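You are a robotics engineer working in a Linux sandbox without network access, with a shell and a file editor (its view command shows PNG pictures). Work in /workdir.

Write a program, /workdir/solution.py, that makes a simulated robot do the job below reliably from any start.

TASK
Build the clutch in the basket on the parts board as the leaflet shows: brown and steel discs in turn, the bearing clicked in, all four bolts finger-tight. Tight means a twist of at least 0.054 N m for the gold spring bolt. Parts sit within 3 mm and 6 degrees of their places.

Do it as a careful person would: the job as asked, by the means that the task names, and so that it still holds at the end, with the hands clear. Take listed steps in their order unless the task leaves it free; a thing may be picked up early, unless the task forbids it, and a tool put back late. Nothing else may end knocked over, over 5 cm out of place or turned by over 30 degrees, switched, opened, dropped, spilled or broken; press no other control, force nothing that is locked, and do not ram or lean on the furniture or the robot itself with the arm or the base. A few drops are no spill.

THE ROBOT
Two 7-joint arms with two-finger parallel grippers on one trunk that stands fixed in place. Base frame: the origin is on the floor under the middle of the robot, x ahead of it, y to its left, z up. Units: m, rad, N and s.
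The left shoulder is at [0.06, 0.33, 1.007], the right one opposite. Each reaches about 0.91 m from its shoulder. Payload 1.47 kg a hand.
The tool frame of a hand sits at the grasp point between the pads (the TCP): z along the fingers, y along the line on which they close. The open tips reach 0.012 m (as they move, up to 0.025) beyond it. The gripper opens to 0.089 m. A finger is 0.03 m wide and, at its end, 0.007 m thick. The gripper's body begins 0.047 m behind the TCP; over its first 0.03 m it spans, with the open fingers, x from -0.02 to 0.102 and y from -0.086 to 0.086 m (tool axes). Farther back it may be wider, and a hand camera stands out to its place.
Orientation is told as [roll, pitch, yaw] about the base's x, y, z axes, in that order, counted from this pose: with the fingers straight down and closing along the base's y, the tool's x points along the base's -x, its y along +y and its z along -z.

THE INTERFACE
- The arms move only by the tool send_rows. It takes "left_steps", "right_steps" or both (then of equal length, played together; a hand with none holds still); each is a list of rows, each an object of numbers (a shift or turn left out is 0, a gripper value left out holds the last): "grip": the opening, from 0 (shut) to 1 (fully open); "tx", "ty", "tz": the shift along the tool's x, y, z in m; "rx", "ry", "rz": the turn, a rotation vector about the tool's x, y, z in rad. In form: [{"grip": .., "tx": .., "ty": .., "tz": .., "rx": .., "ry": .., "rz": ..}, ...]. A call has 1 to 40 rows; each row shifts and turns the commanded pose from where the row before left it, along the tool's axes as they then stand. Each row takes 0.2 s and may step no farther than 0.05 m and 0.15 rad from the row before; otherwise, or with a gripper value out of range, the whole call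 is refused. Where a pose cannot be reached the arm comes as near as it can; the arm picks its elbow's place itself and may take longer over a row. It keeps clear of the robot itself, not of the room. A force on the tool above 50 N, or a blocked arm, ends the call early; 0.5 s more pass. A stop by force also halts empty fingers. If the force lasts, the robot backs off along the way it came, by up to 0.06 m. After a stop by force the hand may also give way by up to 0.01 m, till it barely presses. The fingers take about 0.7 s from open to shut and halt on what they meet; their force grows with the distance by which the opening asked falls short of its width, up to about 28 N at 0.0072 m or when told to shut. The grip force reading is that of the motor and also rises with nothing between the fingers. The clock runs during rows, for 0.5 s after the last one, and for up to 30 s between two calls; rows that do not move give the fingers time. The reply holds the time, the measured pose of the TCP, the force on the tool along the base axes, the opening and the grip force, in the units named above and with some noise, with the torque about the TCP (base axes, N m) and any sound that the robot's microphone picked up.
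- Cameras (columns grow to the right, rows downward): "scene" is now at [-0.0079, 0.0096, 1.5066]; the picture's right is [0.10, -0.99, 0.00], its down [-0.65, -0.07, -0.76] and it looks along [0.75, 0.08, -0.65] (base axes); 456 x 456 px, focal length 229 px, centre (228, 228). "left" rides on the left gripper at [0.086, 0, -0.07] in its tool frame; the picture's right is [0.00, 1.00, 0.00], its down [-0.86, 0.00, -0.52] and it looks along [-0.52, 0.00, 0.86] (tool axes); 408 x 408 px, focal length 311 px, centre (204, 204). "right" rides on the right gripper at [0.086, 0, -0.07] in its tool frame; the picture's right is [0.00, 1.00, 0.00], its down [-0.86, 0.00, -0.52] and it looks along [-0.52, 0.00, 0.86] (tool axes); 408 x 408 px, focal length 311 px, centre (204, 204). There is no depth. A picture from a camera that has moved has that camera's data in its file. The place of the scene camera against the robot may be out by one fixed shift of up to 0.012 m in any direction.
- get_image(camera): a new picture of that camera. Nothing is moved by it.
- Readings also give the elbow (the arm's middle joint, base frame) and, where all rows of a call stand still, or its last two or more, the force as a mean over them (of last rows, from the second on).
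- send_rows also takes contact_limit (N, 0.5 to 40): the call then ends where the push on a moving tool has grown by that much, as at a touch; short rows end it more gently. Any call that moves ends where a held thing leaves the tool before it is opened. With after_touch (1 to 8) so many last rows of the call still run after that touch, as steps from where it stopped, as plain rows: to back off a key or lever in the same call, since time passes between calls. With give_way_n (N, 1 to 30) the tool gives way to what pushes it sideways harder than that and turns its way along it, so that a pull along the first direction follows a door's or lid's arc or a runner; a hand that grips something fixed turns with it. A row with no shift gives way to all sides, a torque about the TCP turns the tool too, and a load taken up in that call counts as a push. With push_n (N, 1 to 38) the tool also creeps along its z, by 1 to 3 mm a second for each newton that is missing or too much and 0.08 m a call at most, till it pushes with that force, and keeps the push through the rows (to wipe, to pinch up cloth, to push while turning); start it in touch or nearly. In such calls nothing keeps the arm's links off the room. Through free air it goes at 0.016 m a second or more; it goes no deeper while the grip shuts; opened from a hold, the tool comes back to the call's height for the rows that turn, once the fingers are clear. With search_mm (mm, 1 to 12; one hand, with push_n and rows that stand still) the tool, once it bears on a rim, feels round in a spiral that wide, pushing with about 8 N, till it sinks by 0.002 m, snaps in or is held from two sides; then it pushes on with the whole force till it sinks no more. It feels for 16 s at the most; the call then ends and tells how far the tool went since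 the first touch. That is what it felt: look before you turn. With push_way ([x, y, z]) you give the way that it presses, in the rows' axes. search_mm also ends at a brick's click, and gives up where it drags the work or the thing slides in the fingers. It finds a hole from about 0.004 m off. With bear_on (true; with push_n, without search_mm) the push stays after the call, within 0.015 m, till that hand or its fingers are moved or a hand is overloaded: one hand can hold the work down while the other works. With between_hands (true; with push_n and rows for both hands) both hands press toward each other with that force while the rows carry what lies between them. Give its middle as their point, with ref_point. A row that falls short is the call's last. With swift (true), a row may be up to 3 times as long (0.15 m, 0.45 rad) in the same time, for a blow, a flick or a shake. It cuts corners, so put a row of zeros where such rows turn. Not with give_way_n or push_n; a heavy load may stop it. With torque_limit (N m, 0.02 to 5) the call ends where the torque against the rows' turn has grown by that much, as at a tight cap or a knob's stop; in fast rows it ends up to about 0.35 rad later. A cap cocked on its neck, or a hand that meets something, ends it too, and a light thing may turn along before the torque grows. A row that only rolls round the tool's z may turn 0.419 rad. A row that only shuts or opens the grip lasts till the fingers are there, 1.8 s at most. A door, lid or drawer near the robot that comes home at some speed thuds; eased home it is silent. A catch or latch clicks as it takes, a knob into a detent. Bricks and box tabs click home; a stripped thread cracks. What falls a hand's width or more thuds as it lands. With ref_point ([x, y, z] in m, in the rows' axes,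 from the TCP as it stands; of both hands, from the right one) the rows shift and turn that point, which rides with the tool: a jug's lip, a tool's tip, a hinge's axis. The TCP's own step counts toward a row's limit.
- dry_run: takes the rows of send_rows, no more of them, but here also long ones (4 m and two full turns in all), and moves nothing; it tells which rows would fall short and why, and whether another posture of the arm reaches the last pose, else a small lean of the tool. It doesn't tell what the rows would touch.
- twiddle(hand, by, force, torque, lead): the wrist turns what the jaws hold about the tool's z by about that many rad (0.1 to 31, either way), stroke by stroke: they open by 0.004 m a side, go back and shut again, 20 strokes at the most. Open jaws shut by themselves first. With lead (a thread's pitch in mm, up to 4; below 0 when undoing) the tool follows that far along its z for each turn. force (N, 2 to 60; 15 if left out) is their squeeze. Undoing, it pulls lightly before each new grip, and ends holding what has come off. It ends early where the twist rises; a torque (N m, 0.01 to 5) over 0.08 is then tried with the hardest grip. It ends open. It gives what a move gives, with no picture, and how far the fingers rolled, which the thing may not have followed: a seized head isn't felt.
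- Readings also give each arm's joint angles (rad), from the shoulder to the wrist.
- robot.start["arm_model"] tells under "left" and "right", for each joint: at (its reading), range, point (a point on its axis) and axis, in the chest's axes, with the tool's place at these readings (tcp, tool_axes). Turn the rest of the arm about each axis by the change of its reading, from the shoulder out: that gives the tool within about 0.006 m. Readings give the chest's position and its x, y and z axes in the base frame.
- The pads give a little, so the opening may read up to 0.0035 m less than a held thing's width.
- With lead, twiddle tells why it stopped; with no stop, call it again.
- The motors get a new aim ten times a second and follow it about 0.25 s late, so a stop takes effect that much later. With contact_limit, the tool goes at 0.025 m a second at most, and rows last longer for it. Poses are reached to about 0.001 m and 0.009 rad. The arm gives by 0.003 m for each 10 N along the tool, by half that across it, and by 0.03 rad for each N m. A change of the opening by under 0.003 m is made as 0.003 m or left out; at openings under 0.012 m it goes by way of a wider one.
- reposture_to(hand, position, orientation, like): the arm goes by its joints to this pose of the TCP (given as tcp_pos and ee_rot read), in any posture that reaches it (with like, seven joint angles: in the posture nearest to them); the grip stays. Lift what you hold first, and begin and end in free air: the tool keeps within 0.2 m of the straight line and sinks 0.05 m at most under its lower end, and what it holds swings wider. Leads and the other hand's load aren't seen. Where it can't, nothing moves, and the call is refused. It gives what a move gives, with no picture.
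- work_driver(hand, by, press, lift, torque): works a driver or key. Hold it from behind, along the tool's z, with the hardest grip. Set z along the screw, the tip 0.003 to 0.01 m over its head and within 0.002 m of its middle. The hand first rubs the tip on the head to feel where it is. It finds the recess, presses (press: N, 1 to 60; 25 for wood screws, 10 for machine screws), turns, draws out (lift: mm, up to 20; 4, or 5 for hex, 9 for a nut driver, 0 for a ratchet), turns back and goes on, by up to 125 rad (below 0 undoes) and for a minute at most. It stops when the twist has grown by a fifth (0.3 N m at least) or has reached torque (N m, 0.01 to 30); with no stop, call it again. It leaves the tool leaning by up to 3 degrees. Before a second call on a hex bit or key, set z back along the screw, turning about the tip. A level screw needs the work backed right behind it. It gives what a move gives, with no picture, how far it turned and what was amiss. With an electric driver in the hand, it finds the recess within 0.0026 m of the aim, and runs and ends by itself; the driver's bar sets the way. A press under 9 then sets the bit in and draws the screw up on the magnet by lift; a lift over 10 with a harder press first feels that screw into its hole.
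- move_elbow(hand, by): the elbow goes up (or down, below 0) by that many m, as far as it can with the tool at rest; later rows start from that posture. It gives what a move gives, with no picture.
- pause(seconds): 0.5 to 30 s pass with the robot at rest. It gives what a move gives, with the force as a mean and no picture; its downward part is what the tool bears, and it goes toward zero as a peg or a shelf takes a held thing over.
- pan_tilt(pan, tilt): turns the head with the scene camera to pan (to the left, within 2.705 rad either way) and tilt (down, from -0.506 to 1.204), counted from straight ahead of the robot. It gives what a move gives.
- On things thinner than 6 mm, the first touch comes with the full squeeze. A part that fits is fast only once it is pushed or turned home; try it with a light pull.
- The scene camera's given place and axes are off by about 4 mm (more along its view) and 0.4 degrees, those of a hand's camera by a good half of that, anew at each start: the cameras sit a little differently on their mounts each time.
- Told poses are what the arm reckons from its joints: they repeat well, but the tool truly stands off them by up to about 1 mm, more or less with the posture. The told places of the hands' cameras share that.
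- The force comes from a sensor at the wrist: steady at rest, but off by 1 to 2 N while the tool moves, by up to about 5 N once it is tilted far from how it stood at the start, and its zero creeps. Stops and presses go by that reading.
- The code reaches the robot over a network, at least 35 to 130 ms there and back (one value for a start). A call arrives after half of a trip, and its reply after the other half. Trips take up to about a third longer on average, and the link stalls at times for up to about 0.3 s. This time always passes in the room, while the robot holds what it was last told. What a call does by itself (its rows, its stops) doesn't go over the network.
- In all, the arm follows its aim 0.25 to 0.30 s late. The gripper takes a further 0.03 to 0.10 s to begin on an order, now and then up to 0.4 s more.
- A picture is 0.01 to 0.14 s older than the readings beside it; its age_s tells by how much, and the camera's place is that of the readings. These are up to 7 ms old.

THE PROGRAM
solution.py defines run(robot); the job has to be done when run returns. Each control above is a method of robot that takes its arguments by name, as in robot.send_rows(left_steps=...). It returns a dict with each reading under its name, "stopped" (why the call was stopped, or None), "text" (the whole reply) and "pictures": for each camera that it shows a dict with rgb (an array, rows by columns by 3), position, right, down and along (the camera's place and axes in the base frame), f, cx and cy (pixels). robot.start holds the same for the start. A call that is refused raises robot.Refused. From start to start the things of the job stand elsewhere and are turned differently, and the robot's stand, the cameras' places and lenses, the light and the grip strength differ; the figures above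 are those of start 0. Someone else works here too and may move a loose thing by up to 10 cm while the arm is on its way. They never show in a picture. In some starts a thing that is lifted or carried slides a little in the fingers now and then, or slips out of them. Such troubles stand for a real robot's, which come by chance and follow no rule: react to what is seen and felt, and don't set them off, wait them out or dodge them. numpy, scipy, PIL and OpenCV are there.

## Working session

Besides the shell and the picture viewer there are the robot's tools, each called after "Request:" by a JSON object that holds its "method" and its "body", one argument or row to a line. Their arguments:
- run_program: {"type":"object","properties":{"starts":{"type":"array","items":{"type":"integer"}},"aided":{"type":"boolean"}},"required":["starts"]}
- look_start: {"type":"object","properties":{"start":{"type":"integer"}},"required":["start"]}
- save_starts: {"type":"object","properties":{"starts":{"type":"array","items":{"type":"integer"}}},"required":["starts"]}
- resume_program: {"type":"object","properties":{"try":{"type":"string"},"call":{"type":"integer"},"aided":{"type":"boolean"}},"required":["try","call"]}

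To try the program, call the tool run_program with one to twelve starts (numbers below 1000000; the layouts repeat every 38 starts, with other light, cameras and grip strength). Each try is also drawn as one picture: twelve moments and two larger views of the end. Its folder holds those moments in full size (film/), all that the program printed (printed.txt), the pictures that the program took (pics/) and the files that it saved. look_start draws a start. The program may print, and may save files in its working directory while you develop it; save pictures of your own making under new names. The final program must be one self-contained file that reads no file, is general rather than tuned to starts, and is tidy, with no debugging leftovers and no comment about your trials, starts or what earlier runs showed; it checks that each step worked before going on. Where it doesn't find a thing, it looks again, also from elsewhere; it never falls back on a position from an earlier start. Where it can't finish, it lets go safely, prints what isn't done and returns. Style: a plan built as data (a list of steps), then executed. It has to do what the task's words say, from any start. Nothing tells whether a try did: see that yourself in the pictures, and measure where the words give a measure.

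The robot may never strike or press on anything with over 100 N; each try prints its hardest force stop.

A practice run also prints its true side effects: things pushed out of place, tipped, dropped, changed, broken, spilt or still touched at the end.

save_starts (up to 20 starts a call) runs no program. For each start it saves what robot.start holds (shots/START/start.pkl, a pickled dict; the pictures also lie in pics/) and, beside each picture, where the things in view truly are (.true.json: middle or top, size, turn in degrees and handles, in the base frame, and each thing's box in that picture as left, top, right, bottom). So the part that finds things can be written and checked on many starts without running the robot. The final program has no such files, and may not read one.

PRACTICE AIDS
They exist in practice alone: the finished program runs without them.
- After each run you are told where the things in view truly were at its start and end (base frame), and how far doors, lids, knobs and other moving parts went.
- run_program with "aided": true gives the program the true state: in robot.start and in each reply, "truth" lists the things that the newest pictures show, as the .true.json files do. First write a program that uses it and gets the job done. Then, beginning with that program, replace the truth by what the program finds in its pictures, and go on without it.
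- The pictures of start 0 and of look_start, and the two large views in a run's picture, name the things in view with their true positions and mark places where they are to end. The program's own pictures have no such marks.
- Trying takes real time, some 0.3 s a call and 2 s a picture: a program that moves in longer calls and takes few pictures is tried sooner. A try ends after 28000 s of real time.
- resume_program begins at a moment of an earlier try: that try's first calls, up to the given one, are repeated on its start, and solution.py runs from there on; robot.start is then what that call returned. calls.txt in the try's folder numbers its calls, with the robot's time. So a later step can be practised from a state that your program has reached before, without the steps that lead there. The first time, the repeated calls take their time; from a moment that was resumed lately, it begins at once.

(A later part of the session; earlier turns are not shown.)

Request:
{"method": "run_program", "body": {
  "starts": [1939,1941,1942,1943,1946,1947,1952,1953,1956,1957,1958,1959],
  "aided": true
}}

```text
start 1939: the program ran to its end; ended at 2450 s after 1155 calls; force stops 0; side effects: none; picture: runs/041_start1939/film.png
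truly, at the start (base frame, m): brown friction disc middle [0.507, 0.398, 0.81], turned -90.0 degrees; steel clutch disc middle [0.651, 0.398, 0.805], turned -90.0 degrees; brown friction disc middle [0.543, 0.398, 0.81], turned -90.0 degrees; steel clutch disc middle [0.687, 0.398, 0.805], turned -90.0 degrees; brown friction disc middle [0.579, 0.398, 0.81], turned -90.0 degrees; steel clutch disc middle [0.723, 0.398, 0.805], turned -90.0 degrees; brown friction disc middle [0.615, 0.398, 0.81], turned -90.0 degrees; four-cup pressure plate middle [0.705, 0.009, 0.765], turned -111.0 degrees; red clutch spring middle [0.551, -0.047, 0.766], turned -162.0 degrees; red clutch spring middle [0.503, -0.058, 0.766], turned -127.0 degrees; red clutch spring middle [0.51, -0.171, 0.754], turned -32.0 degrees; black lifter pin middle [0.694, -0.182, 0.75], turned -60.0 degrees; gold spring bolt middle [0.506, 0.132, 0.763], turned 120.0 degrees; gold spring bolt middle [0.464, 0.027, 0.751], turned -125.0 degrees; gold spring bolt middle [0.761, -0.103, 0.751], turned -23.0 degrees; blue release bearing middle [0.563, -0.185, 0.744], turned -15.0 degrees
truly, at the end (base frame, m): brown friction disc middle [0.624, 0.189, 0.789], turned 46.0 degrees; brown friction disc middle [0.624, 0.189, 0.775], turned 136.0 degrees; four-cup pressure plate middle [0.623, 0.189, 0.791], turned -89.0 degrees; red clutch spring middle [0.604, 0.169, 0.794], turned -117.0 degrees; red clutch spring middle [0.642, 0.208, 0.794], turned 98.0 degrees; red clutch spring middle [0.643, 0.171, 0.794], turned 106.0 degrees; red clutch spring middle [0.603, 0.208, 0.794], turned 178.0 degrees; black lifter pin middle [0.623, 0.189, 0.808], turned -29.0 degrees; gold spring bolt middle [0.643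, 0.17, 0.808], turned 48.0 degrees; gold spring bolt middle [0.642, 0.208, 0.808], turned -104.0 degrees; gold spring bolt middle [0.604, 0.208, 0.808], turned -72.0 degrees; gold spring bolt middle [0.604, 0.17, 0.808], turned 23.0 degrees; blue release bearing middle [0.623, 0.189, 0.802], turned -100.0 degrees
23 lifter pin  c1154 t2444  --0.9 g14.0 -44.6 g0.0 T63.6 | [-0.7  0.5  0.7] t0 y-29

start 1941: the program ran to its end; ended at 2385 s after 1151 calls; force stops 0; side effects: none; picture: runs/041_start1941/film.png
truly, at the start (base frame, m): brown friction disc middle [0.457, 0.198, 0.81], turned -90.0 degrees; steel clutch disc middle [0.601, 0.198, 0.805], turned -90.0 degrees; brown friction disc middle [0.493, 0.198, 0.81], turned -90.0 degrees; steel clutch disc middle [0.637, 0.198, 0.805], turned -90.0 degrees; brown friction disc middle [0.529, 0.198, 0.81], turned -90.0 degrees; steel clutch disc middle [0.673, 0.198, 0.805], turned -90.0 degrees; brown friction disc middle [0.565, 0.198, 0.81], turned -90.0 degrees; four-cup pressure plate middle [0.676, -0.181, 0.765], turned -80.0 degrees; red clutch spring middle [0.471, -0.062, 0.766], turned 154.0 degrees; red clutch spring middle [0.476, -0.111, 0.766], turned 130.0 degrees; red clutch spring middle [0.699, -0.069, 0.766], turned -150.0 degrees; red clutch spring middle [0.676, -0.31, 0.766], turned -85.0 degrees; black lifter pin middle [0.582, -0.319, 0.761], turned -180.0 degrees; gold spring bolt middle [0.409, -0.121, 0.751], turned 103.0 degrees; gold spring bolt middle [0.444, -0.008, 0.763], turned -9.0 degrees; blue release bearing middle [0.628, -0.35, 0.756], turned -51.0 degrees
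truly, at the end (base frame, m): four-cup pressure plate middle [0.577, -0.009, 0.791], turned -180.0 degrees; black lifter pin middle [0.577, -0.009, 0.808], turned 0.0 degrees; gold spring bolt middle [0.557, 0.01, 0.808], turned 90.0 degrees
23 lifter pin  c1148 t2376  -11.3 g13.9 T52.6 T52.6 T52.7 T45.0 g0.0 T62.9 | [1.3 0.7 1. ] t0 y0

start 1942: the program ran to its end; ended at 3244 s after 1524 calls; force stops 0; side effects: none; picture: runs/041_start1942/film.png
truly, at the start (base frame, m): brown friction disc middle [0.457, 0.298, 0.81], turned -90.0 degrees; steel clutch disc middle [0.601, 0.298, 0.805], turned -90.0 degrees; brown friction disc middle [0.493, 0.298, 0.81], turned -90.0 degrees; steel clutch disc middle [0.637, 0.298, 0.805], turned -90.0 degrees; brown friction disc middle [0.529, 0.298, 0.81], turned -90.0 degrees; steel clutch disc middle [0.673, 0.298, 0.805], turned -90.0 degrees; brown friction disc middle [0.565, 0.298, 0.81], turned -90.0 degrees; four-cup pressure plate middle [0.667, -0.065, 0.765], turned -167.0 degrees; red clutch spring middle [0.398, 0.009, 0.754], turned -145.0 degrees; red clutch spring middle [0.43, 0.069, 0.766], turned 104.0 degrees; red clutch spring middle [0.553, -0.173, 0.766], turned -55.0 degrees; red clutch spring middle [0.569, -0.225, 0.766], turned -36.0 degrees; black lifter pin middle [0.585, -0.258, 0.761], turned 19.0 degrees; gold spring bolt middle [0.682, -0.163, 0.763], turned 0.0 degrees; gold spring bolt middle [0.434, -0.075, 0.763], turned -117.0 degrees; gold spring bolt middle [0.467, -0.252, 0.763], turned 143.0 degrees
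truly, at the end (base frame, m): brown friction disc middle [0.572, 0.095, 0.799], turned 6.0 degrees; four-cup pressure plate middle [0.574, 0.089, 0.808], turned -90.0 degrees; red clutch spring middle [0.553, -0.173, 0.766], turned -55.0 degrees; red clutch spring middle [0.569, -0.225, 0.766], turned -36.0 degrees; black lifter pin middle [0.585, -0.258, 0.761], turned 19.0 degrees; gold spring bolt middle [0.682, -0.163, 0.763], turned 0.0 degrees; gold spring bolt middle [0.467, -0.252, 0.763], turned 143.0 degrees; blue release bearing middle [0.728, -0.243, 0.744], turned 24.0 degrees; clutch basket with hub middle [0.575, 0.09, 0.782], turned -90.0 degrees; clutch parts board middle [0.565, 0.06, 0.758], turned -90.0 degrees
8 pressure plate FAILED c1524 t3243  -17.0 g33.1 T37.5 g0.0 T61.2 -56.6 g32.4 T36.5 g0.0 T61.3 -55.8 g33.1 T43.9 g0.0 T68.2 | [-1.2 -1.4 17.2] t8 y-90

start 1943: the program ran to its end; ended at 2851 s after 1338 calls; force stops 0; side effects: none; picture: runs/041_start1943/film.png
truly, at the start (base frame, m): brown friction disc middle [0.507, 0.198, 0.81], turned -90.0 degrees; steel clutch disc middle [0.651, 0.198, 0.805], turned -90.0 degrees; brown friction disc middle [0.543, 0.198, 0.81], turned -90.0 degrees; steel clutch disc middle [0.687, 0.198, 0.805], turned -90.0 degrees; brown friction disc middle [0.579, 0.198, 0.81], turned -90.0 degrees; steel clutch disc middle [0.723, 0.198, 0.805], turned -90.0 degrees; brown friction disc middle [0.615, 0.198, 0.81], turned -90.0 degrees; four-cup pressure plate middle [0.671, -0.178, 0.765], turned 89.0 degrees; red clutch spring middle [0.5, -0.119, 0.766], turned -177.0 degrees; red clutch spring middle [0.783, -0.079, 0.749], turned 92.0 degrees; red clutch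 spring middle [0.512, -0.025, 0.766], turned -165.0 degrees; red clutch spring middle [0.712, -0.383, 0.754], turned 58.0 degrees; black lifter pin middle [0.522, -0.354, 0.761], turned 88.0 degrees; gold spring bolt middle [0.574, -0.256, 0.763], turned -96.0 degrees; gold spring bolt middle [0.77, -0.26, 0.751], turned 36.0 degrees; gold spring bolt middle [0.47, -0.22, 0.751], turned 51.0 degrees
truly, at the end (base frame, m): brown friction disc middle [0.625, -0.01, 0.789], turned 45.0 degrees; brown friction disc middle [0.625, -0.01, 0.784], turned 44.0 degrees; brown friction disc middle [0.626, -0.01, 0.78], turned 134.0 degrees; steel clutch disc middle [0.626, -0.01, 0.786], turned -16.0 degrees; four-cup pressure plate middle [0.626, -0.01, 0.791], turned -1.0 degrees; red clutch spring middle [0.607, 0.01, 0.794], turned -178.0 degrees; red clutch spring middle [0.645, -0.028, 0.794], turned -110.0 degrees; red clutch spring middle [0.646, 0.009, 0.794], turned 76.0 degrees; red clutch spring middle [0.606, -0.028, 0.794], turned 56.0 degrees; gold spring bolt middle [0.645, 0.009, 0.808], turned -118.0 degrees; gold spring bolt middle [0.645, -0.029, 0.808], turned 150.0 degrees; gold spring bolt middle [0.607, 0.009, 0.808], turned 88.0 degrees; gold spring bolt middle [0.606, -0.029, 0.808], turned -168.0 degrees; blue release bearing middle [0.626, -0.01, 0.802], turned -76.0 degrees
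23 lifter pin  c1335 t2841  -10.5 g13.9 -43.1 g0.0 T61.3 | [0.9 1.8 0.6] t0 y-106

start 1946: the program ran to its end; ended at 2197 s after 1056 calls; force stops 0; side effects: none; picture: runs/041_start1946/film.png
truly, at the start (base frame, m): brown friction disc middle [0.457, 0.298, 0.81], turned -90.0 degrees; steel clutch disc middle [0.601, 0.298, 0.805], turned -90.0 degrees; brown friction disc middle [0.493, 0.298, 0.81], turned -90.0 degrees; steel clutch disc middle [0.637, 0.298, 0.805], turned -90.0 degrees; brown friction disc middle [0.529, 0.298, 0.81], turned -90.0 degrees; steel clutch disc middle [0.673, 0.298, 0.805], turned -90.0 degrees; brown friction disc middle [0.565, 0.298, 0.81], turned -90.0 degrees; four-cup pressure plate middle [0.548, -0.106, 0.765], turned 173.0 degrees; red clutch spring middle [0.4, -0.079, 0.754], turned -16.0 degrees; red clutch spring middle [0.445, -0.172, 0.766], turned -40.0 degrees; red clutch spring middle [0.692, -0.221, 0.766], turned -127.0 degrees; black lifter pin middle [0.405, -0.263, 0.75], turned -136.0 degrees; gold spring bolt middle [0.731, -0.164, 0.751], turned -113.0 degrees; gold spring bolt middle [0.432, 0.007, 0.763], turned -6.0 degrees; gold spring bolt middle [0.697, -0.004, 0.763], turned 106.0 degrees; gold spring bolt middle [0.499, -0.274, 0.75], turned 152.0 degrees
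truly, at the end (base frame, m): brown friction disc middle [0.576, 0.091, 0.789], turned 45.0 degrees; brown friction disc middle [0.576, 0.09, 0.784], turned 0.0 degrees; brown friction disc middle [0.576, 0.09, 0.78], turned 135.0 degrees; brown friction disc middle [0.576, 0.09, 0.775], turned -180.0 degrees; four-cup pressure plate middle [0.577, 0.09, 0.791], turned -90.0 degrees; red clutch spring middle [0.596, 0.071, 0.794], turned 118.0 degrees; red clutch spring middle [0.596, 0.109, 0.794], turned -149.0 degrees; red clutch spring middle [0.558, 0.072, 0.794], turned -132.0 degrees; red clutch spring middle [0.558, 0.109, 0.794], turned -18.0 degrees; black lifter pin middle [0.577, 0.09, 0.808], turned -106.0 degrees; gold spring bolt middle [0.557, 0.071, 0.808], turned 44.0 degrees; gold spring bolt middle [0.557, 0.109, 0.808], turned -17.0 degrees; gold spring bolt middle [0.595, 0.071, 0.808], turned 76.0 degrees; gold spring bolt middle [0.595, 0.109, 0.808], turned -33.0 degrees; blue release bearing middle [0.577, 0.09, 0.802], turned 132.0 degrees
23 lifter pin  c1053 t2189  --1.0 g13.9 T44.7 g0.0 T63.2 | [ 1.4 -1.   1.5] t0 y-106

start 1947: the program ran to its end; ended at 218 s after 153 calls; force stops 0; side effects: cl friction is still touched; picture: runs/041_start1947/film.png
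truly, at the start (base frame, m): brown friction disc middle [0.457, 0.248, 0.81], turned -90.0 degrees; steel clutch disc middle [0.601, 0.248, 0.805], turned -90.0 degrees; brown friction disc middle [0.493, 0.248, 0.81], turned -90.0 degrees; steel clutch disc middle [0.637, 0.248, 0.805], turned -90.0 degrees; brown friction disc middle [0.529, 0.248, 0.81], turned -90.0 degrees; steel clutch disc middle [0.673, 0.248, 0.805], turned -90.0 degrees; brown friction disc middle [0.565, 0.248, 0.81], turned -90.0 degrees; four-cup pressure plate middle [0.635, -0.14, 0.765], turned -90.0 degrees; red clutch spring middle [0.678, 0.098, 0.766], turned -169.0 degrees; red clutch spring middle [0.599, -0.055, 0.766], turned 133.0 degrees; red clutch spring middle [0.693, -0.296, 0.766], turned 32.0 degrees; black lifter pin middle [0.647, -0.296, 0.761], turned 10.0 degrees; gold spring bolt middle [0.699, -0.02, 0.763], turned -126.0 degrees; gold spring bolt middle [0.402, -0.307, 0.751], turned 95.0 degrees; blue release bearing middle [0.448, -0.259, 0.756], turned 27.0 degrees; clutch basket with hub middle [0.575, 0.04, 0.782], turned -90.0 degrees
truly, at the end (base frame, m): brown friction disc middle [0.457, 0.248, 0.81], turned -90.0 degrees; steel clutch disc middle [0.601, 0.248, 0.805], turned -90.0 degrees; brown friction disc middle [0.493, 0.248, 0.81], turned -90.0 degrees; steel clutch disc middle [0.637, 0.248, 0.805], turned -90.0 degrees; brown friction disc middle [0.529, 0.248, 0.81], turned -90.0 degrees; steel clutch disc middle [0.673, 0.248, 0.805], turned -90.0 degrees; brown friction disc middle [0.466, 0.164, 1.231], turned -92.0 degrees; four-cup pressure plate middle [0.635, -0.14, 0.765], turned -90.0 degrees; red clutch spring middle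 [0.672, 0.047, 0.766], turned -155.0 degrees; gold spring bolt middle [0.699, -0.02, 0.763], turned -126.0 degrees; blue release bearing middle [0.448, -0.259, 0.756], turned 27.0 degrees
1 brown disc 1 FAILED c153 t218  -102.2 g2.7 |

start 1952: the program ran to its end; ended at 2333 s after 1095 calls; force stops 0; side effects: none; picture: runs/041_start1952/film.png
truly, at the start (base frame, m): brown friction disc middle [0.507, 0.198, 0.81], turned -90.0 degrees; steel clutch disc middle [0.651, 0.198, 0.805], turned -90.0 degrees; brown friction disc middle [0.543, 0.198, 0.81], turned -90.0 degrees; steel clutch disc middle [0.687, 0.198, 0.805], turned -90.0 degrees; brown friction disc middle [0.579, 0.198, 0.81], turned -90.0 degrees; steel clutch disc middle [0.723, 0.198, 0.805], turned -90.0 degrees; brown friction disc middle [0.615, 0.198, 0.81], turned -90.0 degrees; four-cup pressure plate middle [0.685, -0.19, 0.765], turned -90.0 degrees; red clutch spring middle [0.777, -0.008, 0.754], turned -40.0 degrees; red clutch spring middle [0.771, -0.158, 0.754], turned -7.0 degrees; red clutch spring middle [0.496, -0.261, 0.766], turned -28.0 degrees; red clutch spring middle [0.771, -0.367, 0.749], turned 57.0 degrees; black lifter pin middle [0.528, -0.368, 0.75], turned 129.0 degrees; gold spring bolt middle [0.482, -0.131, 0.763], turned -13.0 degrees; gold spring bolt middle [0.586, -0.164, 0.763], turned -17.0 degrees; gold spring bolt middle [0.738, -0.108, 0.763], turned -103.0 degrees
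truly, at the end (base frame, m): brown friction disc middle [0.625, -0.009, 0.789], turned 46.0 degrees; brown friction disc middle [0.625, -0.009, 0.784], turned 0.0 degrees; four-cup pressure plate middle [0.625, -0.009, 0.791], turned 179.0 degrees; red clutch spring middle [0.644, 0.009, 0.794], turned -148.0 degrees; red clutch spring middle [0.605, -0.028, 0.794], turned -129.0 degrees; red clutch spring middle [0.643, -0.028, 0.794], turned -77.0 degrees; red clutch spring middle [0.606, 0.01, 0.794], turned 133.0 degrees; gold spring bolt middle [0.606, -0.028, 0.808], turned 1.0 degrees; gold spring bolt middle [0.606, 0.01, 0.808], turned -2.0 degrees; gold spring bolt middle [0.644, 0.01, 0.808], turned 134.0 degrees; blue release bearing middle [0.625, -0.009, 0.802], turned 18.0 degrees
23 lifter pin  c1094 t2326  T-1.4 g13.6 T52.6 T52.8 T52.8 T44.7 g0.0 T63.3 | [0.3 0.5 0.7] t0 y-81

start 1953: the program ran to its end; ended at 2196 s after 1035 calls; force stops 0; side effects: none; picture: runs/041_start1953/film.png
truly, at the start (base frame, m): brown friction disc middle [0.457, 0.198, 0.81], turned -90.0 degrees; steel clutch disc middle [0.601, 0.198, 0.805], turned -90.0 degrees; brown friction disc middle [0.493, 0.198, 0.81], turned -90.0 degrees; steel clutch disc middle [0.637, 0.198, 0.805], turned -90.0 degrees; brown friction disc middle [0.529, 0.198, 0.81], turned -90.0 degrees; steel clutch disc middle [0.673, 0.198, 0.805], turned -90.0 degrees; brown friction disc middle [0.565, 0.198, 0.81], turned -90.0 degrees; four-cup pressure plate middle [0.657, -0.2, 0.765], turned -95.0 degrees; red clutch spring middle [0.479, -0.005, 0.766], turned -56.0 degrees; red clutch spring middle [0.397, -0.031, 0.749], turned 90.0 degrees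; red clutch spring middle [0.514, -0.293, 0.766], turned -32.0 degrees; red clutch spring middle [0.73, -0.312, 0.749], turned -87.0 degrees; black lifter pin middle [0.557, -0.319, 0.761], turned 162.0 degrees; gold spring bolt middle [0.435, 0.036, 0.763], turned -63.0 degrees; gold spring bolt middle [0.671, 0.01, 0.763], turned -145.0 degrees; gold spring bolt middle [0.439, -0.18, 0.763], turned -4.0 degrees
truly, at the end (base frame, m): brown friction disc middle [0.575, -0.01, 0.789], turned 0.0 degrees; four-cup pressure plate middle [0.574, -0.011, 0.791], turned 180.0 degrees; red clutch spring middle [0.555, 0.008, 0.794], turned -79.0 degrees; black lifter pin middle [0.574, -0.011, 0.808], turned -153.0 degrees; gold spring bolt middle [0.594, 0.008, 0.808], turned -72.0 degrees
23 lifter pin  c1033 t2188  T8.3 g14.1 T44.6 g0.0 T63.3 | [-0.2 -1.1  1. ] t0 y-153

start 1956: the program ran to its end; ended at 2420 s after 1164 calls; force stops 0; side effects: none; picture: runs/041_start1956/film.png
truly, at the start (base frame, m): brown friction disc middle [0.507, 0.348, 0.81], turned -90.0 degrees; steel clutch disc middle [0.651, 0.348, 0.805], turned -90.0 degrees; brown friction disc middle [0.543, 0.348, 0.81], turned -90.0 degrees; steel clutch disc middle [0.687, 0.348, 0.805], turned -90.0 degrees; brown friction disc middle [0.579, 0.348, 0.81], turned -90.0 degrees; steel clutch disc middle [0.723, 0.348, 0.805], turned -90.0 degrees; brown friction disc middle [0.615, 0.348, 0.81], turned -90.0 degrees; four-cup pressure plate middle [0.685, -0.04, 0.765], turned -90.0 degrees; red clutch spring middle [0.727, 0.045, 0.766], turned 10.0 degrees; red clutch spring middle [0.483, 0.041, 0.766], turned 176.0 degrees; red clutch spring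 middle [0.455, -0.078, 0.749], turned -87.0 degrees; red clutch spring middle [0.689, -0.166, 0.766], turned -23.0 degrees; black lifter pin middle [0.706, -0.22, 0.75], turned 163.0 degrees; gold spring bolt middle [0.624, 0.039, 0.763], turned 99.0 degrees; gold spring bolt middle [0.77, -0.108, 0.751], turned 180.0 degrees; gold spring bolt middle [0.5, 0.12, 0.763], turned 11.0 degrees
truly, at the end (base frame, m): brown friction disc middle [0.624, 0.139, 0.789], turned 46.0 degrees; brown friction disc middle [0.624, 0.139, 0.784], turned 1.0 degrees; brown friction disc middle [0.624, 0.139, 0.78], turned -179.0 degrees; brown friction disc middle [0.624, 0.139, 0.775], turned -179.0 degrees; four-cup pressure plate middle [0.625, 0.138, 0.791], turned 91.0 degrees; red clutch spring middle [0.644, 0.119, 0.794], turned -5.0 degrees; red clutch spring middle [0.643, 0.158, 0.794], turned -49.0 degrees; red clutch spring middle [0.605, 0.157, 0.794], turned 87.0 degrees; red clutch spring middle [0.606, 0.12, 0.794], turned 10.0 degrees; black lifter pin middle [0.625, 0.138, 0.808], turned -151.0 degrees; gold spring bolt middle [0.643, 0.12, 0.808], turned 146.0 degrees; gold spring bolt middle [0.605, 0.157, 0.808], turned -133.0 degrees; gold spring bolt middle [0.643, 0.158, 0.808], turned 48.0 degrees; gold spring bolt middle [0.605, 0.119, 0.808], turned -132.0 degrees; blue release bearing middle [0.625, 0.138, 0.802], turned 150.0 degrees
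23 lifter pin  c1163 t2414  T-4.1 g0.0 --0.5 g14.1 T45.8 g0.0 T62.7 | [ 1.4 -0.   0.7] t0 y-151

start 1957: the program ran to its end; ended at 2391 s after 1125 calls; force stops 0; side effects: none; picture: runs/041_start1957/film.png
truly, at the start (base frame, m): brown friction disc middle [0.507, 0.298, 0.81], turned -90.0 degrees; steel clutch disc middle [0.651, 0.298, 0.805], turned -90.0 degrees; brown friction disc middle [0.543, 0.298, 0.81], turned -90.0 degrees; steel clutch disc middle [0.687, 0.298, 0.805], turned -90.0 degrees; brown friction disc middle [0.579, 0.298, 0.81], turned -90.0 degrees; steel clutch disc middle [0.723, 0.298, 0.805], turned -90.0 degrees; brown friction disc middle [0.615, 0.298, 0.81], turned -90.0 degrees; four-cup pressure plate middle [0.704, -0.088, 0.765], turned -176.0 degrees; red clutch spring middle [0.782, 0.083, 0.749], turned -92.0 degrees; red clutch spring middle [0.488, -0.084, 0.766], turned 145.0 degrees; red clutch spring middle [0.623, -0.28, 0.754], turned 141.0 degrees; black lifter pin middle [0.694, -0.273, 0.747], turned 0.0 degrees; gold spring bolt middle [0.735, 0.004, 0.763], turned -165.0 degrees; gold spring bolt middle [0.449, 0.08, 0.751], turned 19.0 degrees; gold spring bolt middle [0.562, -0.202, 0.763], turned -94.0 degrees; blue release bearing middle [0.779, -0.273, 0.744], turned -98.0 degrees
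truly, at the end (base frame, m): brown friction disc middle [0.624, 0.09, 0.789], turned 44.0 degrees; brown friction disc middle [0.625, 0.09, 0.784], turned 44.0 degrees; brown friction disc middle [0.625, 0.09, 0.78], turned 135.0 degrees; steel clutch disc middle [0.625, 0.091, 0.786], turned -15.0 degrees; brown friction disc middle [0.625, 0.091, 0.775], turned 135.0 degrees; four-cup pressure plate middle [0.625, 0.09, 0.791], turned 89.0 degrees; red clutch spring middle [0.606, 0.11, 0.794], turned 29.0 degrees; red clutch spring middle [0.605, 0.072, 0.794], turned 65.0 degrees; red clutch spring middle [0.645, 0.071, 0.794], turned 144.0 degrees; red clutch spring middle [0.644, 0.108, 0.794], turned 49.0 degrees; black lifter pin middle [0.625, 0.09, 0.808], turned 114.0 degrees; gold spring bolt middle [0.606, 0.109, 0.808], turned 30.0 degrees; gold spring bolt middle [0.644, 0.109, 0.808], turned -165.0 degrees; gold spring bolt middle [0.644, 0.071, 0.808], turned 89.0 degrees; gold spring bolt middle [0.605, 0.071, 0.808], turned -78.0 degrees; blue release bearing middle [0.625, 0.09, 0.802], turned 171.0 degrees
23 lifter pin  c1124 t2384  --9.5 g13.7 -2.1 T-1.8 g13.7 T5.4 T-1.1 g13.7 T-2.6 -11.5 g13.7 T44.5 g0.0 T62.9 | [ 0.7 -0.8  0.8] t0 y114

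start 1958: the program ran to its end; ended at 2285 s after 1102 calls; force stops 0; side effects: none; picture: runs/041_start1958/film.png
truly, at the start (base frame, m): brown friction disc middle [0.507, 0.298, 0.81], turned -90.0 degrees; steel clutch disc middle [0.651, 0.298, 0.805], turned -90.0 degrees; brown friction disc middle [0.543, 0.298, 0.81], turned -90.0 degrees; steel clutch disc middle [0.687, 0.298, 0.805], turned -90.0 degrees; brown friction disc middle [0.579, 0.298, 0.81], turned -90.0 degrees; steel clutch disc middle [0.723, 0.298, 0.805], turned -90.0 degrees; brown friction disc middle [0.615, 0.298, 0.81], turned -90.0 degrees; four-cup pressure plate middle [0.693, -0.096, 0.765], turned 16.0 degrees; red clutch spring middle [0.482, 0.041, 0.766], turned 8.0 degrees; red clutch spring middle [0.518, 0.036, 0.766], turned 1.0 degrees; red clutch spring middle [0.517, -0.276, 0.754], turned 72.0 degrees; black lifter pin middle [0.627, -0.22, 0.761], turned -57.0 degrees; gold spring bolt middle [0.449, -0.043, 0.751], turned -2.0 degrees; gold spring bolt middle [0.752, -0.198, 0.763], turned 64.0 degrees; blue release bearing middle [0.779, -0.217, 0.744], turned -152.0 degrees; clutch basket with hub middle [0.625, 0.09, 0.782], turned -90.0 degrees
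truly, at the end (base frame, m): four-cup pressure plate middle [0.626, 0.09, 0.791], turned 0.0 degrees; black lifter pin middle [0.626, 0.09, 0.808], turned 78.0 degrees
23 lifter pin  c1098 t2273  -10.3 g14.0 T43.5 g0.0 T63.5 | [ 0.3 -0.1  0.4] t0 y78

start 1959: the program ran to its end; ended at 2413 s after 1210 calls; force stops 0; side effects: none; picture: runs/041_start1959/film.png
truly, at the start (base frame, m): brown friction disc middle [0.457, 0.298, 0.81], turned -90.0 degrees; steel clutch disc middle [0.601, 0.298, 0.805], turned -90.0 degrees; brown friction disc middle [0.493, 0.298, 0.81], turned -90.0 degrees; steel clutch disc middle [0.637, 0.298, 0.805], turned -90.0 degrees; brown friction disc middle [0.529, 0.298, 0.81], turned -90.0 degrees; steel clutch disc middle [0.673, 0.298, 0.805], turned -90.0 degrees; brown friction disc middle [0.565, 0.298, 0.81], turned -90.0 degrees; four-cup pressure plate middle [0.635, -0.09, 0.765], turned -90.0 degrees; red clutch spring middle [0.699, -0.01, 0.766], turned 125.0 degrees; red clutch spring middle [0.745, -0.185, 0.754], turned 43.0 degrees; red clutch spring middle [0.437, -0.012, 0.766], turned -15.0 degrees; red clutch spring middle [0.618, -0.249, 0.766], turned -9.0 degrees; black lifter pin middle [0.725, -0.195, 0.747], turned 86.0 degrees; gold spring bolt middle [0.47, 0.104, 0.763], turned -92.0 degrees; gold spring bolt middle [0.529, -0.193, 0.763], turned 2.0 degrees; gold spring bolt middle [0.402, -0.133, 0.751], turned -59.0 degrees
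truly, at the end (base frame, m): brown friction disc middle [0.575, 0.09, 0.789], turned 0.0 degrees; brown friction disc middle [0.575, 0.091, 0.784], turned 45.0 degrees; brown friction disc middle [0.574, 0.09, 0.78], turned 180.0 degrees; four-cup pressure plate middle [0.574, 0.09, 0.791], turned 90.0 degrees; red clutch spring middle [0.555, 0.071, 0.794], turned 19.0 degrees; red clutch spring middle [0.593, 0.11, 0.794], turned 73.0 degrees; red clutch spring middle [0.593, 0.071, 0.794], turned 103.0 degrees; gold spring bolt middle [0.594, 0.071, 0.808], turned -107.0 degrees; blue release bearing middle [0.574, 0.09, 0.802], turned 29.0 degrees
23 lifter pin  c1207 t2402  T-13.9 g13.5 T5.2 T-1.4 g14.0 T-2.2 -10.4 g14.0 T51.6 T43.8 g0.0 T63.3 | [ 0.7 -0.5  0.8] t0 y154
```

```bash
cd /workdir && ls runs | tail -30 && cat dev/short.sh && cat runs/041_start1947/log.txt | head -100
```

```text
039_start1914
039_start1915
039_start1918
039_start1919
039_start1920
039_start1921
040_start1903
040_start1904
040_start1908
040_start1909
040_start1914
040_start1918
040_start1921
040_start1922
040_start1923
040_start1925
040_start1926
040_start1929
041_start1939
041_start1941
041_start1942
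041_start1943
041_start1946
041_start1947
041_start1952
041_start1953
041_start1956
041_start1957
041_start1958
041_start1959
#!/bin/bash
# short.sh RUN : the logs of a run without the routine lines
for f in /workdir/runs/$1_*; do echo "== ${f##*start}"; grep -v "^   !.*\(thud\|snap\|click\|twist at the wrist\)" $f/log.txt | grep -v "^0 find\|^10 click.*t0" | grep -v "found .* after 2 #\|found pressure plate .* t0 after 5 shots (from #1[0-9]) err [01]\.. true t0" | cut -c1-${2:-110} | sed 's/pressure plate/plate/g; s/the held thing left the tool/SLIP/; s/   move //; s/ tools / /' ; done
0 finding the parts  c77 t125  | 
brown disc 1: the left arm finds no free way
brown disc 1: the left arm fell short of its goal
brown disc 1: the left arm fell short of its goal
brown disc 1: the left arm fell short of its goal
brown disc 1: the left arm fell short of its goal
1 brown disc 1 FAILED c153 t218  -102.2 g2.7 | 
```

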